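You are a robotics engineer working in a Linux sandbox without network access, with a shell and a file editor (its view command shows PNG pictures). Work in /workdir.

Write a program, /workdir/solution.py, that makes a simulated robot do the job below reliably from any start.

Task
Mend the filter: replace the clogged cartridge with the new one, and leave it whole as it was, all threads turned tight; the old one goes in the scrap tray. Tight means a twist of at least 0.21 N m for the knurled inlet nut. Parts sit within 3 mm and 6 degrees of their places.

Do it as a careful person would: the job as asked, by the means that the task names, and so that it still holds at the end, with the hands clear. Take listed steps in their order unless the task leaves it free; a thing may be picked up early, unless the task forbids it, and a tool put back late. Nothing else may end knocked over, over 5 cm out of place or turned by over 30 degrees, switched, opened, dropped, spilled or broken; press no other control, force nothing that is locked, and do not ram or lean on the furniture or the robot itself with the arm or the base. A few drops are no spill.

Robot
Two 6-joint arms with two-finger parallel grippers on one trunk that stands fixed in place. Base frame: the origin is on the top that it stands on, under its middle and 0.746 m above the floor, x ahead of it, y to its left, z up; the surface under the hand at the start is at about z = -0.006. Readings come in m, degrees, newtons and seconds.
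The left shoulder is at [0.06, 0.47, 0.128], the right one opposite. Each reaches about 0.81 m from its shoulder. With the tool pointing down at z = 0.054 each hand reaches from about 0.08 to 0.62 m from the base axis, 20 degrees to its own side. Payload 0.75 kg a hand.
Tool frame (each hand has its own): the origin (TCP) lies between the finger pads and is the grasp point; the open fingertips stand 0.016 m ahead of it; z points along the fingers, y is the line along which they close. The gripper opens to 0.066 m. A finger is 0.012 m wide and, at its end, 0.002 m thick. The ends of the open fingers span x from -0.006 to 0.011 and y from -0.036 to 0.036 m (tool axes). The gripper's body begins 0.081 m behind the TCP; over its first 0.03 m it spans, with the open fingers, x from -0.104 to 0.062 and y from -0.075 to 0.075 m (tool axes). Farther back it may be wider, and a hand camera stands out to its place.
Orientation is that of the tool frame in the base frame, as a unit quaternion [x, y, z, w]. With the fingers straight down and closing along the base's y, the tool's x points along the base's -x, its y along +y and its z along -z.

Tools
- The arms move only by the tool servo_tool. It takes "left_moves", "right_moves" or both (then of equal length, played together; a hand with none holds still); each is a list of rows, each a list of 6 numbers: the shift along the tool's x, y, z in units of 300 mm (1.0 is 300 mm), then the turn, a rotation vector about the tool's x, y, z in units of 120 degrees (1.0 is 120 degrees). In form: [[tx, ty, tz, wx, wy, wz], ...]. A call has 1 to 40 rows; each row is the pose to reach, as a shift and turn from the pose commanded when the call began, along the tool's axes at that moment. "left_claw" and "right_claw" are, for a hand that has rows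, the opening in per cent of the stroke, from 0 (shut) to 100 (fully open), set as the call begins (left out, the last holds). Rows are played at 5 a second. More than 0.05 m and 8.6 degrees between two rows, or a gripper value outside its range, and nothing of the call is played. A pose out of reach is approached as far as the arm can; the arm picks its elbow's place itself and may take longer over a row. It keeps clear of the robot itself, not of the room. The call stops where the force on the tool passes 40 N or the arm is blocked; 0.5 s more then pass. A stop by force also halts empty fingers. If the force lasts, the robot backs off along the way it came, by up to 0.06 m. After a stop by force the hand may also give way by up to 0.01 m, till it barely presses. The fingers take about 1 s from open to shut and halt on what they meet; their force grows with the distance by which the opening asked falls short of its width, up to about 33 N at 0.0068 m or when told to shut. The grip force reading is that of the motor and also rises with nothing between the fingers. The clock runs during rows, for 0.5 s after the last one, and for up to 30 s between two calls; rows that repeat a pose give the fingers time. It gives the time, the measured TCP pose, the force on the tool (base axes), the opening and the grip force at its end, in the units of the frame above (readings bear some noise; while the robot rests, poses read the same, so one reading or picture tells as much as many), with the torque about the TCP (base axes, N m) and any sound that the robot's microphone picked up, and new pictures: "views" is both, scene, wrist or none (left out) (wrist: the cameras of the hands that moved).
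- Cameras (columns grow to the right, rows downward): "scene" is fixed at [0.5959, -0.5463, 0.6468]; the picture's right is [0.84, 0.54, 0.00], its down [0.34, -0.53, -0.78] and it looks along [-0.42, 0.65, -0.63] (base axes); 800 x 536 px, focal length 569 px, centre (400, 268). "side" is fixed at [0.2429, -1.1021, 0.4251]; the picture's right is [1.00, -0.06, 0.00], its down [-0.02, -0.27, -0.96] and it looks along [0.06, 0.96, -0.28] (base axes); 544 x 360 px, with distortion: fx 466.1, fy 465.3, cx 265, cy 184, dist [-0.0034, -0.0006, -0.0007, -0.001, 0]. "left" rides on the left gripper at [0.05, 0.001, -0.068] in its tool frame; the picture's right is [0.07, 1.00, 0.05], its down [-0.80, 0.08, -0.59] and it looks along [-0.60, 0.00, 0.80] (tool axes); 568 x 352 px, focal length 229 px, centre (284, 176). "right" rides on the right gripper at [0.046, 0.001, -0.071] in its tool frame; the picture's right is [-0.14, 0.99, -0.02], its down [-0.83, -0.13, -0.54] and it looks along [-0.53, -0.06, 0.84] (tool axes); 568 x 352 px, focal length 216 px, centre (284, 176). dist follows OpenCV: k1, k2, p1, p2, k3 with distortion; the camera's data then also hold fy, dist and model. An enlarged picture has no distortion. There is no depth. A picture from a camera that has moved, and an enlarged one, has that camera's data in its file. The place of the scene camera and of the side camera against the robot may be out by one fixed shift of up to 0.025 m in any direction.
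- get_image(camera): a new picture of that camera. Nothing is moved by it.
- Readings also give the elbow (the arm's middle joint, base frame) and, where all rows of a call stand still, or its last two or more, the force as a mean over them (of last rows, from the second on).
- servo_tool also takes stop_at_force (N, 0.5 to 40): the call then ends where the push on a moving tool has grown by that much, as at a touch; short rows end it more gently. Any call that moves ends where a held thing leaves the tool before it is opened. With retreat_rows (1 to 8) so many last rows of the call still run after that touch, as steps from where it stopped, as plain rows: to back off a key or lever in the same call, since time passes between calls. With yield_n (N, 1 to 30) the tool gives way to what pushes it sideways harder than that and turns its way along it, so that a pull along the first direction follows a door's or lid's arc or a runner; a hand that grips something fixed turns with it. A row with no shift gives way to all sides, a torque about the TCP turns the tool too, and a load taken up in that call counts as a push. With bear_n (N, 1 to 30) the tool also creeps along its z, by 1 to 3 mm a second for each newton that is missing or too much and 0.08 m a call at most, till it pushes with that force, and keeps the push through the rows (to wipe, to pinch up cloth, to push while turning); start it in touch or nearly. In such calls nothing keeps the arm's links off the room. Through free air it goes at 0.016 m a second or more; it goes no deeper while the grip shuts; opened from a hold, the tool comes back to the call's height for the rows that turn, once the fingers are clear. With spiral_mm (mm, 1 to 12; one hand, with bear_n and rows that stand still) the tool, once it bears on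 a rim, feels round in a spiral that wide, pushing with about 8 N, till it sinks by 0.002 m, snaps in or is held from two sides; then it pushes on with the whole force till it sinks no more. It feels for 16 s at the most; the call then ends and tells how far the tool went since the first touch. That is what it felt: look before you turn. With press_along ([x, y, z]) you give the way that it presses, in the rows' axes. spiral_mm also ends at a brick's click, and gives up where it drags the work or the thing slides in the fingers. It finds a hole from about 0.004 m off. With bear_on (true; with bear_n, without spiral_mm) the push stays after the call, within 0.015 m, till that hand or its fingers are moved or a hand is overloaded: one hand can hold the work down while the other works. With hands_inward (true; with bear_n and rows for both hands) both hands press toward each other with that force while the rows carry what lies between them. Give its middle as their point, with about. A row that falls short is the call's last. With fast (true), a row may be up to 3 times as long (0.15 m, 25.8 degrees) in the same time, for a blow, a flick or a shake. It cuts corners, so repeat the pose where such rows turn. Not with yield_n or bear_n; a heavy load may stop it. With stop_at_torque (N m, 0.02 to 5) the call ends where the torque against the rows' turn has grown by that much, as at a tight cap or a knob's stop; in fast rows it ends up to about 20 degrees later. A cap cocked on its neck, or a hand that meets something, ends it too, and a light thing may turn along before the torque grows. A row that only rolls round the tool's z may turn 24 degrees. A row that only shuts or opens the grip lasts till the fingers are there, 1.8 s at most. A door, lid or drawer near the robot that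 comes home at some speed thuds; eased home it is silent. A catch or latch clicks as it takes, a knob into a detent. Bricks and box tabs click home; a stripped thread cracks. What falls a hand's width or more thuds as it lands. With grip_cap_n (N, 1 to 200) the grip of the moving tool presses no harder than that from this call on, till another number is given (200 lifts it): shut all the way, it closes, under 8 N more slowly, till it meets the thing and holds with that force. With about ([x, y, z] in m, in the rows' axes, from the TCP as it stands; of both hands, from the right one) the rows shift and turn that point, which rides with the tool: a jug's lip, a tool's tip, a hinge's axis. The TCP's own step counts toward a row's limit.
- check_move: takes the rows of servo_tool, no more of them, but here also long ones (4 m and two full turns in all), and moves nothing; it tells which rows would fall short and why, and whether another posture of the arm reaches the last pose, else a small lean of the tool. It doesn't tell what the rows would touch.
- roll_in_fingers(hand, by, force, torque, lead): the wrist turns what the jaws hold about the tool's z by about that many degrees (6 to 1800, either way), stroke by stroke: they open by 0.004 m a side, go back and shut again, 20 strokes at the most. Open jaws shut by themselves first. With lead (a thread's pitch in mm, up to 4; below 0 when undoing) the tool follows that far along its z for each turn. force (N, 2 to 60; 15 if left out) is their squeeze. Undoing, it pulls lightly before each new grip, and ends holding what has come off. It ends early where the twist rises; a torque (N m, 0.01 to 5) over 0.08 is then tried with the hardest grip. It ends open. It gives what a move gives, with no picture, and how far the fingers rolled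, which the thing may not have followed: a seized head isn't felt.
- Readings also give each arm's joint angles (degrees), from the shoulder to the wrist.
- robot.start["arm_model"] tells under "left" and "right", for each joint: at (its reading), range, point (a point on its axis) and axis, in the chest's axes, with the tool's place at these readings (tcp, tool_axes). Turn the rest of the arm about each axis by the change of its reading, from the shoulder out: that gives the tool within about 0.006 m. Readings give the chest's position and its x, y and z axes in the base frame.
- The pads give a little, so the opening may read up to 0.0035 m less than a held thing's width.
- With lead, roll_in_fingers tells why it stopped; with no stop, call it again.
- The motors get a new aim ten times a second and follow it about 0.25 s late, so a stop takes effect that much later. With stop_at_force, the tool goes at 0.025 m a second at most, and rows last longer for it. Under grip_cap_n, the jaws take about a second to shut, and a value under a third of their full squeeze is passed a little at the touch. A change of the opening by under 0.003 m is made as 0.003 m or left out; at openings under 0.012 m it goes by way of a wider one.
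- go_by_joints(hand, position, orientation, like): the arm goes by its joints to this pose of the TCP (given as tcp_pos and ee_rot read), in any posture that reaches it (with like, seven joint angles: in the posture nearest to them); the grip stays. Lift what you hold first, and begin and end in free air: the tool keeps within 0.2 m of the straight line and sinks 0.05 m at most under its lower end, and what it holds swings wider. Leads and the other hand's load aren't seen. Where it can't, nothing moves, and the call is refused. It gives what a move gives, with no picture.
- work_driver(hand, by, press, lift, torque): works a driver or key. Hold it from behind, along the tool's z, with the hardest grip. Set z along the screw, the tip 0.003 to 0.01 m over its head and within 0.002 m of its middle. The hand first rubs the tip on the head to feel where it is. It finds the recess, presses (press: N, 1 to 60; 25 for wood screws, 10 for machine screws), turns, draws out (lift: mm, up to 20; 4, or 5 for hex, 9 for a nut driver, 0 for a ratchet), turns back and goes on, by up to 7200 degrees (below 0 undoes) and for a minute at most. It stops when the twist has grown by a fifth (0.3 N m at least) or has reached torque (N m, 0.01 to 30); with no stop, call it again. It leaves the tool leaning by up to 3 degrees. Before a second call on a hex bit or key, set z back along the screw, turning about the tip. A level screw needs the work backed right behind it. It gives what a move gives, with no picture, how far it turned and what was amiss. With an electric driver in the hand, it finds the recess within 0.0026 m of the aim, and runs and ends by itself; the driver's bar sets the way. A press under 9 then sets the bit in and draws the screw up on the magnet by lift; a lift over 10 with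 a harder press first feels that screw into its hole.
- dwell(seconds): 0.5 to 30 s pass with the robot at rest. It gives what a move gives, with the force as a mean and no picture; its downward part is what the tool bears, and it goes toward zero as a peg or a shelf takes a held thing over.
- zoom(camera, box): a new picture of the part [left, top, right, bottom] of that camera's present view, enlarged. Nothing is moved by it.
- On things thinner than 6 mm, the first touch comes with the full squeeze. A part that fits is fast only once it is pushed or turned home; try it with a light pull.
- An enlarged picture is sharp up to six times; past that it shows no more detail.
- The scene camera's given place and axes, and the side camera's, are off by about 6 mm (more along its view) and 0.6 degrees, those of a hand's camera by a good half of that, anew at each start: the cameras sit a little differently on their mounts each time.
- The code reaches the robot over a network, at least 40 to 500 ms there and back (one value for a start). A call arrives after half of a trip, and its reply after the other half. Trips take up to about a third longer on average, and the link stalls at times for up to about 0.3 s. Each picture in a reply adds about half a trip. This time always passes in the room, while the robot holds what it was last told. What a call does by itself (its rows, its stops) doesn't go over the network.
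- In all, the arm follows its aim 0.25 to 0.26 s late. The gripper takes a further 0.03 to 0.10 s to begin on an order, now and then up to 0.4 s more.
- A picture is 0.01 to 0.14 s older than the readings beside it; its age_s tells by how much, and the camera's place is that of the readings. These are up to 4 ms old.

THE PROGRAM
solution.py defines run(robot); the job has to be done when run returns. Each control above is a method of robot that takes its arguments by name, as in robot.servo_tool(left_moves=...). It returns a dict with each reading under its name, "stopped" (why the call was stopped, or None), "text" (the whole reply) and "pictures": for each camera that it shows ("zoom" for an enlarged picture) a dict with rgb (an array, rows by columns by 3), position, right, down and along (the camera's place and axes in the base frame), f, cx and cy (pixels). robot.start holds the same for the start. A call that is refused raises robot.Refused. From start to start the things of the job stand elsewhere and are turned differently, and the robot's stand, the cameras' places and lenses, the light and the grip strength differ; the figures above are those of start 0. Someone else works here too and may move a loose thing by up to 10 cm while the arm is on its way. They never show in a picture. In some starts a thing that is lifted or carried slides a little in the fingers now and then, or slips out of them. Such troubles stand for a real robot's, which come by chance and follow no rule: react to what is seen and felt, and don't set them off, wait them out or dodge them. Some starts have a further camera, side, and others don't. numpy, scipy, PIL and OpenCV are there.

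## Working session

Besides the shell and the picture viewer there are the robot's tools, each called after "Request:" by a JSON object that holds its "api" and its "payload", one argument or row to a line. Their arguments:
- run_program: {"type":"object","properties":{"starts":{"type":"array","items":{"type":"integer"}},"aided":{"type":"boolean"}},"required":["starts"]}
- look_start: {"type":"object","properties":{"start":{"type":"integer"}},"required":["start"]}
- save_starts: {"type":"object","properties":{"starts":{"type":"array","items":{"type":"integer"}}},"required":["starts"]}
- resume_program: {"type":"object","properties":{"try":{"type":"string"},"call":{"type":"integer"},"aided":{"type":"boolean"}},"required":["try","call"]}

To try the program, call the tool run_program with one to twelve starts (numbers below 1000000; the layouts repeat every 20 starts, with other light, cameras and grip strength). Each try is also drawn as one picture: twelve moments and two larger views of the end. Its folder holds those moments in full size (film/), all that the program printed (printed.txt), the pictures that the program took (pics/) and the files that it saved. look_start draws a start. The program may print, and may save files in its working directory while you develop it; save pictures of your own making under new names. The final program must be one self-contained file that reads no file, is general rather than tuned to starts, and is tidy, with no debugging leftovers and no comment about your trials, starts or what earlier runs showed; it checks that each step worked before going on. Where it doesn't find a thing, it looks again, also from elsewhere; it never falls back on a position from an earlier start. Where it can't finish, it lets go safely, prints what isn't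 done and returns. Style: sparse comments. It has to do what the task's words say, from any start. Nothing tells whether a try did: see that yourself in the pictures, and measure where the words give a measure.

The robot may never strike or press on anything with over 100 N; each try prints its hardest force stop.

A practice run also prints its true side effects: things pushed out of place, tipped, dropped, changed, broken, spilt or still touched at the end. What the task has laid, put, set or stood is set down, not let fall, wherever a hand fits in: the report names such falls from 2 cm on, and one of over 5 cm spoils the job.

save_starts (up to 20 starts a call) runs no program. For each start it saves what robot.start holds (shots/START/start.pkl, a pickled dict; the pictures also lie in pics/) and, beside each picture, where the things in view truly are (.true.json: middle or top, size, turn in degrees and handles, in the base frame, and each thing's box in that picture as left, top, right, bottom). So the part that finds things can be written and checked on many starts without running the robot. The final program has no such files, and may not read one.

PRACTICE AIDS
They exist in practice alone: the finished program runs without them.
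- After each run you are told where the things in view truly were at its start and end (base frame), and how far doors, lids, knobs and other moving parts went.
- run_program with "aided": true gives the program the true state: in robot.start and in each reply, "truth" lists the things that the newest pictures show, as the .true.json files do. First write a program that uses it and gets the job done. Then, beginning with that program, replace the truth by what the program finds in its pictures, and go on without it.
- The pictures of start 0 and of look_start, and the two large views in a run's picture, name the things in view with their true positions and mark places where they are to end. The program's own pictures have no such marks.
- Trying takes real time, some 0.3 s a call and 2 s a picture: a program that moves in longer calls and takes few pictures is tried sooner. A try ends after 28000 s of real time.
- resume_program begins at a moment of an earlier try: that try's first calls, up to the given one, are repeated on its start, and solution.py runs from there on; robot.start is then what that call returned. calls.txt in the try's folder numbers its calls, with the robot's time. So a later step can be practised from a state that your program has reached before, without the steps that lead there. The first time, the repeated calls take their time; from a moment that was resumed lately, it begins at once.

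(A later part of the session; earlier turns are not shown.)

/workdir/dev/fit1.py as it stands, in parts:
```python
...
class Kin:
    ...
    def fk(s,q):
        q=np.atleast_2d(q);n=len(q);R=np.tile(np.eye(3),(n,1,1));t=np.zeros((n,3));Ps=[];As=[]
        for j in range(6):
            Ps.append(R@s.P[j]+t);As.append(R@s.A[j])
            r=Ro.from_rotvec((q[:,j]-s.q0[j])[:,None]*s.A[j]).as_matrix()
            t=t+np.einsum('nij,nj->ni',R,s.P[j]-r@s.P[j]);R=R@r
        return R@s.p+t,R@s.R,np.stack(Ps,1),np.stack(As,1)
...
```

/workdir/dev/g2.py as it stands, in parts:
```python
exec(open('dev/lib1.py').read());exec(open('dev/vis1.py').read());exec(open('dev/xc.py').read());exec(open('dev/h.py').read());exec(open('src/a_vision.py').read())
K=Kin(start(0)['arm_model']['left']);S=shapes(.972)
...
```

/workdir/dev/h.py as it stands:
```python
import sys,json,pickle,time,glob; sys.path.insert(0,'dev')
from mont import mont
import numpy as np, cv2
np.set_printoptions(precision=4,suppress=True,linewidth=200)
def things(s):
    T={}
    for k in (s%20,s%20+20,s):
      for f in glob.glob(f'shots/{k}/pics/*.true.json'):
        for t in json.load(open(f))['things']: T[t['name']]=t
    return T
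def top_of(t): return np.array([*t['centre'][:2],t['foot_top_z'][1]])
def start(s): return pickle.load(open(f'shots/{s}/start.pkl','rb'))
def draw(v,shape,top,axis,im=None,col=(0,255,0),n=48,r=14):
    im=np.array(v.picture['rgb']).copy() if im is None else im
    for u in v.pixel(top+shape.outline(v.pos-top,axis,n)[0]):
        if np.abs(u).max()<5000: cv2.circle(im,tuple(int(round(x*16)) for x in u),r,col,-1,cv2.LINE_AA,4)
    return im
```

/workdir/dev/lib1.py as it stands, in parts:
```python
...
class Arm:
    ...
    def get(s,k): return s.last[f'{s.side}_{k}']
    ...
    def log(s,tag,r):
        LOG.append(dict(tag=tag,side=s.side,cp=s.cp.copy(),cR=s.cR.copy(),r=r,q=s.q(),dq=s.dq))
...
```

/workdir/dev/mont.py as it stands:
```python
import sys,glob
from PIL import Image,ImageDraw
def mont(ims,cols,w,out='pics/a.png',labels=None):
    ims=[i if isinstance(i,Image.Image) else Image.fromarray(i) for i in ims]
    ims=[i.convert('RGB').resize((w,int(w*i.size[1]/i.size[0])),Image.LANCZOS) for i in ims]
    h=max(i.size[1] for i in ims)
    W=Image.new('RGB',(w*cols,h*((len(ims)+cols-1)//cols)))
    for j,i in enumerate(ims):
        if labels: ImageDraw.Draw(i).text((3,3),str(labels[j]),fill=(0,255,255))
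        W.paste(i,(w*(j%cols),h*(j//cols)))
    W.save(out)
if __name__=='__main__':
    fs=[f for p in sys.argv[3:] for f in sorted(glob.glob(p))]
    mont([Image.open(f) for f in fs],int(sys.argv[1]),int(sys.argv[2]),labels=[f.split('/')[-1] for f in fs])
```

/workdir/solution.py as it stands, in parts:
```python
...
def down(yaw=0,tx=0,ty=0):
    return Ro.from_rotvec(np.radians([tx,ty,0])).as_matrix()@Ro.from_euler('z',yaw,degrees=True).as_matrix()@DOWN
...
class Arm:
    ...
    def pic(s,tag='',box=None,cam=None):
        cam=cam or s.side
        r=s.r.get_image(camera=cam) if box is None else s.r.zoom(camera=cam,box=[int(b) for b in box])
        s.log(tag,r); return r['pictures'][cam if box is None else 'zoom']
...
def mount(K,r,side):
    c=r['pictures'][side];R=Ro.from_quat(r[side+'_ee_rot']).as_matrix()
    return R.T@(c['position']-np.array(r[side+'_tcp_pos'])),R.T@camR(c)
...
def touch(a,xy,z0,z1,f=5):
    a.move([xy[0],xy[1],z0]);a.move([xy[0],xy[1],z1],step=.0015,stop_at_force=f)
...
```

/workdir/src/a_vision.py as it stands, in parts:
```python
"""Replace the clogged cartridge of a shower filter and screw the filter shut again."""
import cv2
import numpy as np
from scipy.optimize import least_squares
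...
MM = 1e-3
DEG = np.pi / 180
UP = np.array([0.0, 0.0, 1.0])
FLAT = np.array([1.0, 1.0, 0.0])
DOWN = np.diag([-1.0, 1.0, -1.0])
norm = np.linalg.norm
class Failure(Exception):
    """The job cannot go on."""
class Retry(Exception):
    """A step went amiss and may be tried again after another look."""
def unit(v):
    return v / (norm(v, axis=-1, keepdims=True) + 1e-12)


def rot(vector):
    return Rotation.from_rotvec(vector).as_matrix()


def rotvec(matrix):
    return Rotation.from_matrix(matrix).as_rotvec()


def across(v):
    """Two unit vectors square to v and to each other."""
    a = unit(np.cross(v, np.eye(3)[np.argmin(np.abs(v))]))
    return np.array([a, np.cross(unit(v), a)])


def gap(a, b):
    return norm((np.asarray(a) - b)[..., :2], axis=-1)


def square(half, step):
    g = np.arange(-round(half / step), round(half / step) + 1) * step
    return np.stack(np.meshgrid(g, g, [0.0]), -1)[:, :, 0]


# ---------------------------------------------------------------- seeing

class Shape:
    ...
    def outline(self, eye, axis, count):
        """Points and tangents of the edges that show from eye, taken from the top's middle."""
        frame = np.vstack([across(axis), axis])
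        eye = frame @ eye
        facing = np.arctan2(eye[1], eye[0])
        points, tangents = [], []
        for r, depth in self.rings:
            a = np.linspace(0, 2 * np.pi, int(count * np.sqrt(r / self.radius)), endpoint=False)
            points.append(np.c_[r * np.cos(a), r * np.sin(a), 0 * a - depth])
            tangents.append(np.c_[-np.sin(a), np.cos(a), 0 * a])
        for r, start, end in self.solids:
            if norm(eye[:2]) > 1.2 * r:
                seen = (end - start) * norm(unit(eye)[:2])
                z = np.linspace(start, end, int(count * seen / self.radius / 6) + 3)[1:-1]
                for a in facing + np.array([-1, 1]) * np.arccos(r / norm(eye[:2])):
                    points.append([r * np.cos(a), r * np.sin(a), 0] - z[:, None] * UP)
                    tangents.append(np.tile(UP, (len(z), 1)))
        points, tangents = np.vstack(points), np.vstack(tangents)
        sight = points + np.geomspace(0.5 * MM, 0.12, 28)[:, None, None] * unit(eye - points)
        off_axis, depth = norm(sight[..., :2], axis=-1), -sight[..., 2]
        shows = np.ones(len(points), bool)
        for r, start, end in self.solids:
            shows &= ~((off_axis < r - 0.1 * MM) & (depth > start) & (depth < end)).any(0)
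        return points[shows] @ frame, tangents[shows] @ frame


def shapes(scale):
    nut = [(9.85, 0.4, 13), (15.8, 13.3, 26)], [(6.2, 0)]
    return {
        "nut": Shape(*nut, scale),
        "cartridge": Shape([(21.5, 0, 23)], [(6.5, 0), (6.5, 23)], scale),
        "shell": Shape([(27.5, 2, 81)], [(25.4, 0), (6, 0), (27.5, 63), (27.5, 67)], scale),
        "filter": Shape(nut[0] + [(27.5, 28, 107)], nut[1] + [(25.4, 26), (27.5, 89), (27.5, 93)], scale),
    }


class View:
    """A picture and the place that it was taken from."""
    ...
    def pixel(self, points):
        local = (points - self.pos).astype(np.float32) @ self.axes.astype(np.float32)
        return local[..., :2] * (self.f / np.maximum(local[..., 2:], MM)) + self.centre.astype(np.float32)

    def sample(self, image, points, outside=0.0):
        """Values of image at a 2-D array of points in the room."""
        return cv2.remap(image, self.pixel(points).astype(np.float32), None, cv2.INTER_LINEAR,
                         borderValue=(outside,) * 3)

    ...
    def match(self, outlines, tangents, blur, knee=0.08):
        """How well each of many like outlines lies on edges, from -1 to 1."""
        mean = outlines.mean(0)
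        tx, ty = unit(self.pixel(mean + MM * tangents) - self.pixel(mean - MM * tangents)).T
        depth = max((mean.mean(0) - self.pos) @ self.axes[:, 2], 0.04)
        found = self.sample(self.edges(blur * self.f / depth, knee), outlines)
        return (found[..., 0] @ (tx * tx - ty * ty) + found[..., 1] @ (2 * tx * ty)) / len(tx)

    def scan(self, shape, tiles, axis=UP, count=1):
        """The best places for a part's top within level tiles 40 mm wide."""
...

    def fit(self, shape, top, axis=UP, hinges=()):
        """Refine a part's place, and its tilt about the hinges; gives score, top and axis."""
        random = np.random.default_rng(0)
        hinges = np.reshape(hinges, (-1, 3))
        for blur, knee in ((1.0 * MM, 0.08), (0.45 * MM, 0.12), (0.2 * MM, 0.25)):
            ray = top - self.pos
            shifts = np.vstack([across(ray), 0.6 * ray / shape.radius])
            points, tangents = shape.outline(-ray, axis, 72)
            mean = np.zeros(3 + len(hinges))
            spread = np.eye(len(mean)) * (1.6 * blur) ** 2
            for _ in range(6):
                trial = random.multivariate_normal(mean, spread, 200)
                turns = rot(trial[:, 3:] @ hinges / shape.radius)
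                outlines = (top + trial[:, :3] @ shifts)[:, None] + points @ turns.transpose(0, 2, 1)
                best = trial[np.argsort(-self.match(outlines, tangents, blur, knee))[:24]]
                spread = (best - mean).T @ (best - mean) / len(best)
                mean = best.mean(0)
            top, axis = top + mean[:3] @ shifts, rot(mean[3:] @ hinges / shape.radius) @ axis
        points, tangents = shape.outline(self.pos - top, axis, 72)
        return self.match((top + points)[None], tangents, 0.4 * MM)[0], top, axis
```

View /workdir/pics/a.png

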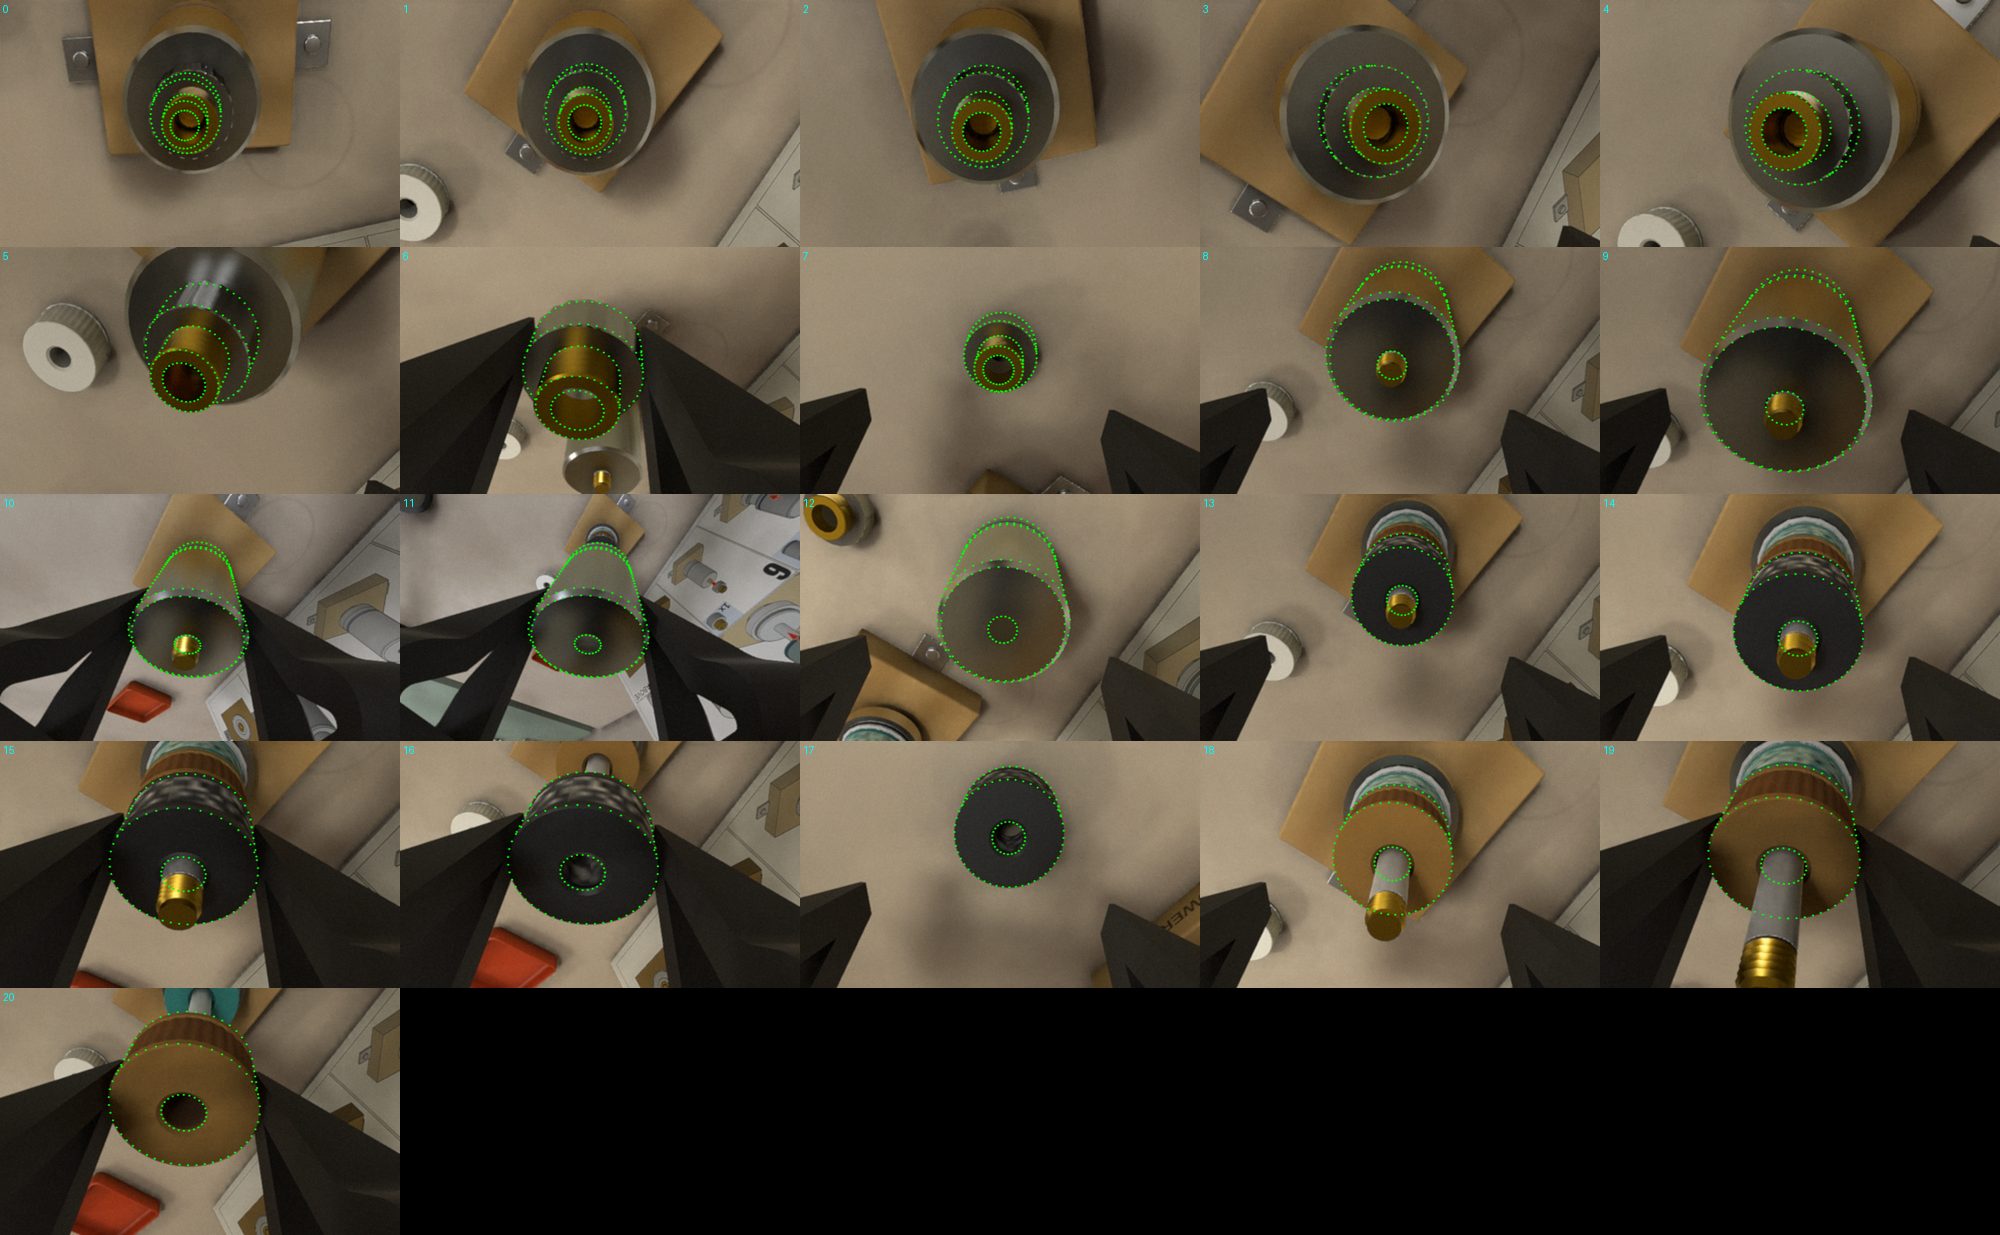

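```bash
cd /workdir; python3 - <<'E'
import pickle,glob,re,numpy as np
seen=set()
for f in sorted(glob.glob('runs/*/log.pkl')):
    for l in pickle.load(open(f,'rb')):
        r=l['r']
        if r.get('stopped'):
            k=re.sub(r'[\d.]+','#',r['stopped'])
            if k not in seen: seen.add(k);print(f,repr(r['stopped']),'||',[x for x in r['text'].split('\n') if not x.startswith(('left','right','clock','chest'))],r['left_gripper_width'],r['heard'])
L=[l for l in pickle.load(open('runs/008_start0/log.pkl','rb')) if l['r']['pictures']]
for i in(3,4,7,8): print([(t['name'],t['tilt']) for t in L[i]['r']['truth'] if 'cartr' in t['name']]);
c=L[3]['r']['pictures']['zoom'];print({k:v for k,v in c.items() if k!='rgb'},L[3]['r']['text'])
print([k for k in pickle.load(open('shots/0/start.pkl','rb'))])
E
grep -h claw runs/010*/calls.txt | head -3 | cut -c1-300; python3 - <<'E'
exec(open('/workdir/dev/h.py').read())
for s in range(20):
    T=things(s);l=T.get('leaflet')
    if not l: continue
    a=np.radians(l['yaw']);n=np.array([-np.sin(a),np.cos(a)]);c=np.array(l['centre'][:2])
    print(s,l['size'],[round(abs((np.array(T[k]['centre'][:2])-c)@n)-l['size'][1]/2,3) for k in('filter shell','new cartridge','scrap tray') if k in T],end=' ; ')
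E
```

```text
0 [0.449, 0.206, 0.284] [np.float64(0.123), np.float64(0.189), np.float64(0.121)] ; 1 [0.415, 0.19, 0.262] [np.float64(0.147), np.float64(0.327), np.float64(0.156)] ; 2 [0.423, 0.194, 0.267] [np.float64(0.161), np.float64(0.16), np.float64(0.085)] ; 4 [0.418, 0.192, 0.264] [np.float64(0.218), np.float64(0.142), np.float64(0.28)] ; 6 [0.396, 0.182, 0.25] [np.float64(0.236), np.float64(0.107), np.float64(0.202)] ; 7 [0.44, 0.202, 0.278] [np.float64(0.226), np.float64(0.284), np.float64(0.179)] ; 8 [0.451, 0.207, 0.285] [np.float64(0.135), np.float64(0.097), np.float64(0.113)] ; 9 [0.453, 0.208, 0.286] [np.float64(0.239), np.float64(0.201), np.float64(0.194)] ; 10 [0.397, 0.182, 0.251] [np.float64(0.23), np.float64(0.115), np.float64(0.099)] ; 11 [0.4, 0.183, 0.253] [np.float64(0.153), np.float64(0.297), np.float64(0.255)] ; 12 [0.447, 0.205, 0.282] [np.float64(0.154), np.float64(0.314), np.float64(0.024)] ; 13 [0.389, 0.179, 0.246] [np.float64(0.175), np.float64(0.086), np.float64(0.024)] ; 14 [0.425, 0.195, 0.269] [np.float64(0.176), np.float64(0.107), np.float64(0.044)] ; 15 [0.395, 0.181, 0.249] [np.float64(0.17), np.float64(0.291), np.float64(0.223)] ; 16 [0.393, 0.18, 0.248] [np.float64(0.177), np.float64(0.078), np.float64(0.286)] ; 17 [0.412, 0.189, 0.26] [np.float64(0.236), np.float64(0.23), np.float64(0.128)] ; 18 [0.389, 0.178, 0.246] [np.float64(0.198), np.float64(0.126), np.float64(0.255)] ; 19 [0.433, 0.199, 0.274] [np.float64(0.168), np.float64(0.287), np.float64(0.228)] ; Traceback (most recent call last):
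  File "<stdin>", line 8, in <module>
KeyError: 'heard'
```

```bash
cd /workdir; python3 - <<'E'
import pickle,glob,re,numpy as np
seen=set()
for f in sorted(glob.glob('runs/*/log.pkl')):
    for l in pickle.load(open(f,'rb')):
        r=l['r']
        if r.get('stopped'):
            k=re.sub(r'[\d.]+','#',r['stopped'])
            if k not in seen: seen.add(k);print(f,repr(r['stopped']),'||',[x for x in r['text'].split('\n') if not x.startswith(('left','right','clock','chest'))],r['left_gripper_width'],r.get('heard'))
L=[l for l in pickle.load(open('runs/008_start0/log.pkl','rb')) if l['r']['pictures']]
for i in(3,4,7,8): print([(t['name'],t['tilt']) for t in L[i]['r']['truth'] if 'cartr' in t['name']]);
c=L[3]['r']['pictures']['zoom'];print({k:v for k,v in c.items() if k!='rgb'},L[3]['r']['text'])
print([k for k in pickle.load(open('shots/0/start.pkl','rb'))])
for l in pickle.load(open('runs/010_start0/log.pkl','rb'))[-40:-25]: print(l['r'].get('clock'),l['r'].get('left_gripper_width'),l['r'].get('left_grip_force'),l['r'].get('left_ft_torque'))
E
tail -5 runs/010*/calls.txt | cut -c1-300; cat dev/x8.py | head -50
```

```text
runs/008_start0/log.pkl "stopped in row 14 (left hand): the force on the tool changed by as much as was asked; the commanded pose now lies on the row's line, as far along as the tool got" || ["stopped in row 14 (left hand): the force on the tool changed by as much as was asked; the commanded pose now lies on the row's line, as far along as the tool got"] 0.0525 None
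runs/008_start0/log.pkl 'stopped in row 5 (left hand): the held thing left the tool; the commanded pose is now the measured one' || ['heard: thud', 'stopped in row 5 (left hand): the held thing left the tool; the commanded pose is now the measured one'] 0.0261 thud
runs/010_start0/log.pkl 'stopped in row 5 (left hand): the torque grew by the amount asked; the commanded pose is now the measured one' || ['stopped in row 5 (left hand): the torque grew by the amount asked; the commanded pose is now the measured one'] 0.0244 None
[('mineral cartridge', 0), ('new cartridge', 0), ('carbon cartridge', 0), ('clogged cartridge', 0)]
[('new cartridge', 0), ('carbon cartridge', 1), ('clogged cartridge', 0)]
[('mineral cartridge', 0), ('new cartridge', 0), ('clogged cartridge', 0)]
[('mineral cartridge', 0), ('new cartridge', 0), ('clogged cartridge', 0)]
{'position': array([0.2635, 0.1927, 0.1743]), 'right': array([ 0.7372,  0.6722, -0.0684]), 'down': array([ 0.5637, -0.5562,  0.6106]), 'along': array([ 0.3724, -0.4888, -0.789 ]), 'f': 433.9, 'cx': 284.0, 'cy': 181.7, 'age_s': 0.023} 1.89 times; it has an f, cx and cy of its own
['stopped', 'text', 'clock', 'left_tcp_pos', 'left_ee_rot', 'left_contact_force', 'left_ft_torque', 'left_gripper_width', 'left_grip_force', 'left_joint angles', 'left_elbow', 'right_tcp_pos', 'right_ee_rot', 'right_contact_force', 'right_ft_torque', 'right_gripper_width', 'right_grip_force', 'right_joint angles', 'right_elbow', 'chest position', 'chest axes', 'pictures', 'arm_model']
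506.1 0.0461 0.0 [-0.11, -0.1, -0.03]
507.5 0.029 33.4 [-0.06, -0.02, 0.01]
509.9 0.029 32.7 [-0.09, -0.28, 0.03]
511.3 0.0461 0.1 [0.05, 0.03, -0.02]
513.7 0.0461 0.1 [0.1, 0.01, -0.05]
515.1 0.029 32.8 [-0.02, 0.05, 0.04]
517.6 0.029 32.8 [0.05, -0.15, 0.06]
518.8 0.0461 0.1 [-0.06, -0.1, -0.01]
521.2 0.0461 0.0 [0.12, 0.08, -0.03]
522.6 0.029 33.0 [-0.05, -0.01, -0.01]
525.0 0.029 32.6 [0.06, -0.14, 0.02]
526.3 0.0461 0.2 [0.03, -0.02, 0.0]
528.8 0.0461 0.0 [-0.09, -0.06, -0.01]
530.2 0.029 33.0 [-0.13, -0.05, 0.03]
531.6 0.0244 31.0 [-0.06, -0.03, 0.19]
298 554.0 s servo_tool
299 555.0 s servo_tool
300 556.0 s servo_tool
301 557.1 s servo_tool
302 558.1 s servo_tool
def run(robot):
    a=Arm(robot,'left');a.dq=X[:6];resync(a)
    G=F+[-.001,0,0]
    a.move(G+.16*Z,down(40));a.move(G+.15*Z);brief(a,'over','nut');a.move(G+.135*Z,step=.0015,stop_at_force=4);brief(a,'touch','nut')
    p=a.true()[0];z=p[2]
    for i in range(14):
        z-=.00075
        a.move([G[0],G[1],z],down(-140),ang=20,stop_at_torque=.15);brief(a,f'turn {a.last["clock"]}','nut')
        if a.last['stopped']: break
        a.move(claw=70,hold=1);a.move(R=down(40),ang=20);a.move(claw=0,hold=1)
    w=np.degrees(np.arctan2(-a.R[1,0],-a.R[0,0]));print(w)
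    for i in range(25):
        w-=3;a.move(R=down(w),hold=1);R=a.true()[1];brief(a,f'{w:.1f} {np.degrees(np.arctan2(-R[1,0],-R[0,0])):.1f}','nut')
    save()
```

```bash
cd /workdir; python3 - <<'E'
s=open('src/a_vision.py').read()
i=s.index('    def fit(self')
s=s[:i]+'''    def refine(self, shape, top, axis, hinges, stages):
        random = np.random.default_rng(0)
        hinges = np.reshape(hinges, (-1, 3))
        for share, knee in stages:
            blur, ray = share * shape.radius, top - self.pos
            shifts = np.vstack([across(ray), 0.5 * ray / shape.radius])
            points, tangents = shape.outline(-ray, axis, 72)
            mean = np.zeros(3 + len(hinges))
            spread = np.eye(len(mean)) * (1.6 * blur) ** 2
            for _ in range(6):
                trial = random.multivariate_normal(mean, spread, 200)
                turns = rot(trial[:, 3:] @ hinges / shape.radius)
                outlines = (top + trial[:, :3] @ shifts)[:, None] + points @ turns.transpose(0, 2, 1)
                strayed = (trial[:, 2:] ** 2).sum(1) / (20 * blur) ** 2
                best = trial[np.argsort(strayed - self.match(outlines, tangents, blur, knee))[:24]]
                spread = (best - mean).T @ (best - mean) / len(best)
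                mean = best.mean(0)
            top, axis = top + mean[:3] @ shifts, rot(mean[3:] @ hinges / shape.radius) @ axis
        points, tangents = shape.outline(self.pos - top, axis, 72)
        return Fit(self.match((top + points)[None], tangents, 0.4 * MM)[0], top, axis)

    def fit(self, shape, top, axis=UP, hinges=()):
        """Refine a part's place, and its tilt about the hinges."""
        return best_of(self.refine(shape, top, axis, hinges, STAGES[first:]) for first in (0, 1))

    def locate(self, shape, near, within, axis=UP, hinges=()):
        tiles = near + square(within - 20 * MM, 40 * MM)
        starts = [top for _, top in self.scan(shape, tiles, axis, 2)]
        return best_of(self.fit(shape, top, axis, hinges) for top in starts + [near])

    def colours(self, centre, radius, axis=UP):
        """Log colours round a circle."""
        return self.sample(self.log, circle(centre, radius, axis)[None], np.nan)[0]

    def cartridge_colour(self, shape, top, axis):
        toward = unit(self.pos - top)
        if abs(toward @ axis) > 0.3:
            face = top if toward @ axis > 0 else top - shape.height * axis
            own = self.colours(face, 0.7 * shape.radius, axis)
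        else:
            own = self.colours(top - shape.height / 2 * axis, 0.4 * shape.height, toward)
        red, green, blue = np.nanmedian(own, 0)
        if red - green < -0.3:
            return "mineral"
        if red - blue > 0.6:
            return "clogged"
        return "carbon" if green - np.percentile(self.log[::4, ::4, 1], 80) < -0.45 else "new"

    def redness(self):
        return self.log[..., 0] - self.log[..., 1]

    def plain_reach(self, grid, step):
        """For each point of a level grid, how far the surface looks bare round it."""
        surface = self.sample(cv2.GaussianBlur(self.log, (0, 0), 1.2), grid)
        slope = np.hypot(*np.gradient(surface, axis=(0, 1))).max(2)
        lit = surface.mean(2) > np.percentile(self.log.mean(2), 70) - 0.6
        return cv2.distanceTransform(np.uint8((slope < 0.05) & lit), cv2.DIST_L2, 5) * step
'''
s=s.replace('''import cv2
''','''import copy
from collections import namedtuple

import cv2
''',1)
s=s.replace('''# ---------------------------------------------------------------- seeing
''','''def circle(centre, radius, axis):
    a = np.linspace(0, 2 * np.pi, 24, endpoint=False)
    return centre + radius * np.c_[np.cos(a), np.sin(a)] @ across(axis)


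def angle(a, b):
    return np.arctan2(norm(np.cross(a, b)), a @ b)


def turn_onto(a, b):
    """The shortest rotation vector that takes direction a to b."""
    return unit(np.cross(a, b) + 1e-9 * across(a)[0]) * angle(a, b)


def excess(value, limit, scale):
    return (np.maximum(value - limit, 0) / scale) ** 2


# ---------------------------------------------------------------- seeing

Fit = namedtuple("Fit", "score top axis")
STAGES = ((0.04, 0.08), (0.02, 0.12), (0.009, 0.25))  # blur per radius, knee


def best_of(fits):
    return max(fits, key=lambda fit: fit.score)

''')
s=s.replace('[(6.5, 0), (6.5, 23)]','[(6.3, 1), (6.3, 22)]')
s=s.replace('''        for r, start, end in self.solids:
            shows &= ~((off_axis < r - 0.1 * MM) & (depth > start) & (depth < end)).any(0)''','''        for r, start, end in self.solids:
            inside = (depth > start + 1.1 * MM) & (depth < end - 1.1 * MM)
            shows &= ~(inside & (off_axis < r - 0.02 * MM)).any(0)''')
open('src/a_vision.py','w').write(s)
E
cat > src/b_arm.py <<'E'


class Camera:
    def __init__(self, robot, name, arm=None):
        self.robot, self.name, self.arm = robot, name, arm
        self.shift = np.zeros(3)
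        self.whole = None

    def develop(self, picture):
        view = View(picture)
        view.camera = self
        view.pos = view.pos + self.shift
        if self.arm:
            tcp, axes = self.arm.pose(self.arm.read)
            view.joints, view.mount = self.arm.read, ((view.pos - tcp) @ axes, axes.T @ view.axes)
            self.arm.place_view(view)
        return view

    def look(self):
        self.whole = self.develop(self.robot.get_image(camera=self.name)["pictures"][self.name])
        return self.whole

    def zoom(self, centre, radius):
        """An enlarged picture of a ball of the room."""
        frame = copy.copy(self.whole or self.look())
        if self.arm:
            frame.joints = self.arm.read
            self.arm.place_view(frame)
        rim = frame.pixel(circle(centre, radius, centre - frame.pos))
        size = np.array(frame.log.shape[1::-1])
        low = np.clip(rim.min(0), 0, size - 40)
        box = [int(v) for v in np.r_[low, np.clip(rim.max(0), low + 40, size)]]
        return self.develop(self.robot.zoom(camera=self.name, box=box)["pictures"]["zoom"])


# ---------------------------------------------------------------- moving

STROKE = 0.066
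TIP = 0.016
# How far each joint's command must lie beyond its goal when it turns down, and up.
LAG = np.array([[-0.12, -1.25, -1.1, -0.12, -0.25, -0.2], [0.12, -0.1, -0.2, 0.12, 0.25, 0.2]]) * DEG
# Likely size of the errors in the six joint readings and in the hand camera's place and aim.
DOUBT = np.r_[0.01, 0.015, 0.015, 0.06, 0.06, 0.06, [3 * MM] * 3, [0.006] * 3]
FLANGE = rot([0, np.pi / 2, 0])


class Arm:
    """Joints: waist, shoulder, elbow, forearm roll, wrist pitch, tool roll; all zero when stretched ahead."""

    def __init__(self, robot, side):
        self.robot, self.side = robot, side
        model = robot.start["arm_model"][side]
        points = np.array(model["point"] + [model["tcp"]])[[1, 3, 5, 7]]
        self.shoulder = points[0] + robot.start["chest position"]
        self.links = norm(np.diff(points, axis=0), axis=1)
        self.camera = Camera(robot, side, self)
        self.errors = np.zeros(12)
        self.calibrated = self.parked = False
        self.held = None
        self.rising = np.zeros(6, int)
        self.note(robot.start)
        self.rebase()

    def pose(self, q):
        q = np.asarray(q)
        upper = Rotation.from_euler("ZY", q[..., :2])
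        fore = upper * Rotation.from_rotvec(q[..., 2:3] * [0, 1, 0])
        hand = fore * Rotation.from_euler("XYX", q[..., 3:])
        tcp = sum(link.apply([length, 0, 0]) for link, length in zip((upper, fore, hand), self.links))
        return self.shoulder + tcp, hand.as_matrix() @ FLANGE

    def wrist(self, tcp, axes):
        return tcp - self.links[2] * axes[..., 2] - self.shoulder

    def joints(self, tcp, axes):
        w, (upper, fore, _) = self.wrist(tcp, axes), self.links
        waist = np.arctan2(w[..., 1], w[..., 0])
        elbow = np.arccos(np.clip(((w * w).sum(-1) - upper ** 2 - fore ** 2) / (2 * upper * fore), -1, 0.98))
        lift = np.arctan2(w[..., 2], gap(w, 0)) + np.arctan2(fore * np.sin(elbow), upper + fore * np.cos(elbow))
        forearm = Rotation.from_euler("ZY", np.stack([waist, elbow - lift], -1))
        rest = (forearm.inv() * Rotation.from_matrix(axes @ FLANGE.T)).as_euler("XYX")
        return np.concatenate([np.stack([waist, -lift, elbow], -1), rest], -1)

    def strain(self, tcp, axes):
        """Zero for a pose well within reach; over about 10 for one that cannot be taken."""
        q = self.joints(tcp, axes) / DEG
        return (excess(norm(self.wrist(tcp, axes), axis=-1), 0.578, 6 * MM) + excess(q[..., 2], 140, 3)
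                + excess(abs(q[..., 3]), 80, 10) + excess(abs(q[..., 4] - 70), 45, 2)
                + excess(abs(q[..., 5]), 155, 4))

    def reading(self, name):
        return self.reply[f"{self.side}_{name}"]

    def note(self, reply):
        self.reply = reply
        self.read = self.joints(np.array(self.reading("tcp_pos")),
                                Rotation.from_quat(self.reading("ee_rot")).as_matrix())
        self.q = self.read + self.errors[:6]
        self.tcp, self.axes = self.pose(self.q)
        self.width = self.reading("gripper_width")

    def rebase(self):
        """After a stop the command lies wherever the tool got to."""
        self.lag = LAG.copy()
        self.command = self.pose(self.read + self.lag[self.rising, range(6)])

    def place_view(self, view):
        tcp, axes = self.pose(view.joints + self.errors[:6])
        view.pos = tcp + axes @ (view.mount[0] + self.errors[6:9])
        view.axes = axes @ view.mount[1] @ rot(self.errors[9:])

    def send(self, poses, claw=None, **options):
        """Play commanded poses; tells whether they were cut short."""
        if claw is not None:
            options[f"{self.side}_claw"] = float(np.clip(100 * claw / STROKE, 0, 100))
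        cut = False
        while poses and not cut:
            (origin, frame), batch, poses = self.command, poses[:40], poses[40:]
            rows = [np.r_[(p - origin) @ frame / 0.3, rotvec(frame.T @ a) / (120 * DEG)].tolist() for p, a in batch]
            self.note(self.robot.servo_tool(**{f"{self.side}_moves": rows}, **options))
            self.command = batch[-1]
            cut = bool(self.reply["stopped"]) or "out of reach" in self.reply["text"]
        if cut:
            self.rebase()
        if self.held and ("left the tool" in self.reply["text"] or self.width < 0.012):
            part, self.held = self.held, None
            part.lost = True
            raise Retry(f"the {part} slipped out of the fingers")
        return cut

    def follow(self, path, free=True, **options):
        """Go through true joint angles, leading each joint by its lag, which free moves refine."""
        poses, turned = [self.command], self.q
        for q in path:
            moving = abs(q - turned) > 0.04 * DEG
            self.rising = np.where(moving, q > turned, self.rising)
            turned = np.where(moving, q, turned)
            (p0, a0), (p1, a1) = poses[-1], self.pose(q - self.errors[:6] + self.lag[self.rising, range(6)])
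            turn = rotvec(a0.T @ a1)
            rows = int(max(norm(p1 - p0) / 0.048, norm(turn) / (8.3 * DEG))) + 1
            poses += [(p0 + t * (p1 - p0), a0 @ rot(t * turn)) for t in np.linspace(0, 1, rows + 1)[1:]]
        cut = self.send(poses[1:] + poses[-1:], **options)
        if free and not cut:
            self.lag[self.rising, range(6)] += 0.8 * np.clip(path[-1] - self.q, -1.5 * DEG, 1.5 * DEG)
        return cut

    def line(self, tcp, axes=None, step=0.02, **options):
        turn = np.zeros(3) if axes is None else rotvec(self.axes.T @ axes)
        rows = int(max(norm(tcp - self.tcp) / step, norm(turn) / (6 * DEG))) + 1
        t = np.linspace(0, 1, rows + 1)[1:, None]
        return self.follow(self.joints(self.tcp + t * (tcp - self.tcp), self.axes @ rot(t * turn)), **options)

    def feel(self, tcp, axes=None, force=5, step=1.5 * MM):
        """Creep toward tcp; tells whether something was met."""
        return self.line(tcp, axes, step, free=False, stop_at_force=force)

    def settle(self, tcp, axes, tolerance=0.6 * MM):
        """Come down onto a pose in free air by short steps, correcting as it goes."""
        for above in np.array([6, 4, 2.5, 1.2, 0, 0, 0]) * MM:
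            self.line(tcp + above * UP, axes)
            if above < 5 * MM and gap(self.tcp, tcp) < tolerance:
                return

    def roll(self, turn, rise=0.0, step=20 * DEG, **options):
        """Turn about the tool's axis; positive is clockwise seen from above."""
        tcp, axes = self.command
        shares = np.linspace(0, 1, int(np.ceil(abs(turn) / step)) + 1)[1:]
        return self.send([(tcp + t * rise * UP, axes @ rot(t * turn * UP)) for t in shares], **options)

    def claw(self, opening):
        for _ in range(3):
            self.send([self.command] * 2, claw=opening)
            if abs(self.width - min(opening, STROKE)) < 3 * MM or (not opening and self.reading("grip_force") > 15):
                return
E
cat > src/c_job.py <<'E'


def hand_points(opening):
    """Points on the hand in tool axes: rail, housing, camera, fingers; the fingertips come last."""
    points = []
    for x0, x1, y, levels in ((-0.035, 0.035, 0.075, (0.078,)), (-0.13, -0.04, 0.03, (0.085, 0.15)),
                              (0.04, 0.07, 0.016, (0.056, 0.09))):
        points += [(x, side, -z) for x in np.linspace(x0, x1, int((x1 - x0) / 0.017) + 2)
                   for side in np.linspace(-y, y, int(y / 0.009) + 2) for z in levels]
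    for t in np.linspace(1, 0, 7):
        points += [(x * (0.008 + 0.014 * t), y * (opening / 2 + 0.003 + 0.04 * t), TIP - 0.085 * t)
                   for x in (-1, 1) for y in (-1, 1)]
    return np.array(points)


def clearance(tcps, axes, points, posts):
    """Distance from the hand at each pose to each upright post (x, y, radius, top)."""
    room = (tcps[:, None] + points @ axes.transpose(0, 2, 1))[:, :, None]
    beside = np.hypot(room[..., 0] - posts[:, 0], room[..., 1] - posts[:, 1]) - posts[:, 2]
    return np.maximum(beside, room[..., 2] - posts[:, 3]).min(1)


def crossing(origins, targets):
    """The point nearest to a bundle of sight lines, with stray lines weighted down."""
    rays = unit(targets - origins)
    off = np.eye(3) - rays[:, :, None] * rays[:, None]
    point = np.median(targets, 0)
    for _ in range(8):
        weights = 1 / (0.3 + (norm(np.einsum("nij,nj->ni", off, point - origins), axis=1) / MM) ** 2)
        point = np.linalg.solve(np.einsum("n,nij->ij", weights, off),
                                np.einsum("n,nij,nj->i", weights, off, origins))
    return point


# ---------------------------------------------------------------- the job

# Heights over the table for a filter of the nominal size.
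BLOCK, FIRST_SEAT, SHELL_TOP, STUD_TOP, NUT_TOP = np.array([22, 47.3, 122.3, 133.5, 148.3]) * MM
THREAD, PITCH = 7.5 * MM, 1.5 * MM
TIGHT, ENOUGH = 0.34, 0.27
GRIP_DEPTH = {"nut": 7.5 * MM, "cartridge": 2.5 * MM, "shell": 20 * MM}
REACH = 0.62
TRAY = np.array([0.096, 0.115])
TRUNK = [(0, 0, 0.05, 0.1), (0, 0, 0.025, 1.0)]
YAWS = rot(np.arange(0, 360, 10)[:, None] * DEG * UP)
# Calibration views: lean away from the shoulder, lean sideways, roll (degrees), distance (m).
SIGHTS = [(0, 0, 0, 0.13), (0, 0, -50, 0.11), (-20, 0, -60, 0.09), (0, 22, -30, 0.06), (22, 0, 0, 0.1),
          (0, 0, 0, 0.04), (0, -22, 25, 0.06), (-20, 0, 40, 0.05), (0, 0, 75, 0.045)]
STEP = 4 * MM
TABLE = square(0.44, STEP) + [0.2, 0, 0]


class Part:
    def __init__(self, kind, colour=None):
        self.kind, self.colour = kind, colour
        self.top, self.axis = None, UP
        self.grip = None  # top and axis in the tool's frame
        self.lost = False

    def __str__(self):
        return f"{self.colour} {self.kind}" if self.colour else self.kind


class Job:
    def __init__(self, robot):
        self.robot = robot
        self.arms = [Arm(robot, "left"), Arm(robot, "right")]
        self.fixed = [Camera(robot, name) for name in ("scene", "side") if name in robot.start["pictures"]]
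        self.scale, self.shapes = 1.0, shapes(1.0)
        self.foot = self.main = self.tray = None  # foot: where the filter's axis meets the table
        self.table = -0.005
        self.nut, self.shell, self.new = Part("nut"), Part("shell"), Part("cartridge", "new")
        self.stack = [Part("cartridge") for _ in range(3)] + [self.shell, self.nut]
        self.parts = self.stack + [self.new]
        self.bare = np.zeros(TABLE.shape[:2])
        self.twist = 0.0
        self.todo = ["open the filter", "put the clogged cartridge in the scrap tray",
                     "fit the new cartridge", "close the filter", "tighten the nut"]

    def level(self, height):
        return self.foot + height * self.scale * UP

    def seat(self, part):
        """Where a part's top belongs on the filter."""
        if part.kind != "cartridge":
            return self.level(NUT_TOP if part is self.nut else SHELL_TOP)
        below = self.stack.index(part) if part in self.stack else len(self.stack)
        return self.level(FIRST_SEAT) + (below + 1) * self.shapes["cartridge"].height * UP

    def opening(self, part):
        return min(2 * self.shapes[part.kind].radius + 0.017, STROKE)

    # ---- getting about

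    def posts(self, without=None):
        posts = list(TRUNK)
        if self.foot is not None:
            for radius, height in ((0.068, BLOCK), (0.03, FIRST_SEAT), (0.009, STUD_TOP)):
                posts.append((*self.foot[:2], radius, self.level(height)[2]))
        if self.tray is not None:
            posts.append((*self.tray[:2], 0.07, self.table + 0.021))
        for part in self.parts:
            if part.top is not None and not part.lost and part is not without:
                posts.append((*part.top[:2], self.shapes[part.kind].radius, part.top[2]))
        return np.array(posts)

    def awkwardness(self, arm, tcps, axes, opening, without=None):
        points = hand_points(opening)
        room = clearance(tcps, axes, points, self.posts(without))
        lowest = tcps[:, 2] + (points[:-8] @ axes[:, 2].T).min(0) - self.table
        return (arm.strain(tcps, axes) + excess(-room, -0.022, 0.01).sum(1) + excess(-lowest, -0.012, 3 * MM)
                + 0.1 * arm.joints(tcps, axes)[:, 5] ** 2)

    def travel(self, arm, tcp, axes, opening=None, height=0.0):
        """Swing to a pose by the joints, no higher than it takes to clear everything."""
        ends = np.array([arm.q, arm.joints(tcp, axes)])
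        tcps, turns = arm.pose(ends)
        wrists = arm.wrist(tcps, turns)
        spans = norm(wrists, axis=1)
        points, posts = hand_points(max(arm.width, opening or 0)), self.posts(arm.held)
        if arm.held:
            shape, (top, axis) = self.shapes[arm.held.kind], arm.held.grip
            rims = [circle(top - depth * axis, shape.radius, axis)[::2] for depth in (0, shape.height)]
            points = np.vstack([points, top - shape.height * axis, *rims])
        needed = np.minimum(clearance(tcps, turns, points, posts).min(0) - 2 * MM, 0.018)
        routes = []
        for z in np.arange(max(tcps[:, 2].min(), height), max(tcps[:, 2].max(), 0.26) + 0.02, 0.02):
            sines = (wrists[:, 2] + np.maximum(z - tcps[:, 2], 0)) / spans
            raised = np.arcsin(np.minimum(sines, 0.9)) - np.arcsin(wrists[:, 2] / spans)
            raised = np.maximum(np.minimum(raised, 122 * DEG - ends[:, 4]), 0)
            corners = [ends[0], *(ends + raised[:, None] * [0, -1, 0, 0, 1, 0]), ends[1]]
            path = np.vstack([np.linspace(a, b, int(np.ceil(np.max(abs(b - a) / DEG / [4, 3, 5, 7, 6, 7]))) + 1)[1:]
                              for a, b in zip(corners, corners[1:])] + [ends[1:]])
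            routes.append((max((needed - clearance(*arm.pose(path), points, posts)).max(), 0), path))
            if routes[-1][0] == 0:
                break
        arm.parked = False
        if arm.follow(min(routes, key=lambda route: route[0])[1], claw=opening):
            arm.line(arm.tcp - 0.02 * arm.axes[:, 2])
            raise Retry(f"the {arm.side} arm was held up: {arm.reply['stopped']}")

    def park(self, arm):
        if not arm.parked:
            self.travel(arm, arm.shoulder * FLAT + [0.2, 0, 0.13], DOWN, STROKE, height=0.17)
            arm.parked = True

    def other(self, arm):
        return self.arms[arm is self.arms[0]]

    def point_at(self, arm, target, lean, sideways, roll, distance):
        """A pose that faces the target, leaning further out where the reach demands it."""
        out = unit((target - arm.shoulder) * FLAT)
        for extra in range(0, 75, 3):
            tilt = ((lean + extra) * np.cross(out, UP) + sideways * out) * DEG
            axes = rot(tilt) @ rot((np.arctan2(out[1], out[0]) - roll * DEG) * UP) @ DOWN
            tcp = target + axes @ [0.6 * max(distance - 0.06, 0), 0, -distance]
            if arm.strain(tcp, axes) < 1:
                return tcp, axes, extra
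        return None

    # ---- finding things

    def views(self, arm=None):
        """Ever more thorough looks at the table."""
        if arm:
            yield arm.camera.look()
            for camera in self.fixed:
                yield camera.look()
        for each in self.arms:
            self.park(each)
        for camera in self.fixed:
            yield camera.look()
        for each in self.arms:
            for roll in (-110, -40, 40, 110):
                target = np.array([0.22, 0.2 * each.shoulder[1], 0.18])
                self.travel(each, *self.point_at(each, target, 0, 0, roll, 0.06)[:2], height=0.22)
                yield each.camera.look()
            self.park(each)

    def candidates(self, view, shape, height, axes=(UP,)):
        """Likely places of a part in a picture of the table, each looked at enlarged."""
        tiles = TABLE[::10, ::10].reshape(-1, 3) + (self.table + height) * UP
        pixels, size = view.pixel(tiles), view.log.shape[1::-1]
        near = np.min([gap(tiles, arm.shoulder) for arm in self.arms], 0) < REACH + 0.05
        tiles = tiles[near & (tiles[:, 0] > -0.05) & ((pixels > 0) & (pixels < size)).all(1)]
        found = [Fit(*peak, axis) for axis in axes for peak in view.scan(shape, tiles, axis, 4)]
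        tried = []
        for score, top, axis in sorted(found, key=lambda fit: -fit.score):
            middle = top - shape.height / 2 * axis
            if score > 0.3 and len(tried) < 4 and all(gap(middle, other) > 0.03 for other in tried):
                tried.append(middle)
                close = view.camera.zoom(middle, shape.height / 2 + 0.04)
                yield close, close.locate(shape, top, 0.02, axis, () if axis is UP else across(axis))

    def is_part(self, part, view, fit, least):
        shape = self.shapes[part.kind]
        if fit.score < least:
            return False
        if part.kind == "cartridge":
            return view.cartridge_colour(shape, fit.top, fit.axis) == part.colour
        return True

    def search(self, part, arm=None):
        shape = self.shapes[part.kind]
        lying = list(YAWS[::2, 0] if part.kind != "cartridge" else YAWS[:18:2, 0])
        for view in self.views(arm):
            for height, axes in [(shape.height, (UP,))] + [(shape.radius, lying)] * (part.grip is not None):
                for close, fit in self.candidates(view, shape, height, axes):
                    ray = fit.top - close.pos
                    top = close.pos + ray * (self.table + height - close.pos[2]) / ray[2]
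                    if self.is_part(part, close, fit, 0.48) and abs(norm(top - close.pos) / norm(ray) - 1) < 0.2:
                        part.top, part.axis, part.lost = top, fit.axis, False
                        return
        raise Failure(f"the {part} is nowhere to be seen")

    def tray_in(self, view):
        """The middle of the tray, if all of it shows in this picture."""
        grid = TABLE + (self.table + 0.012) * UP
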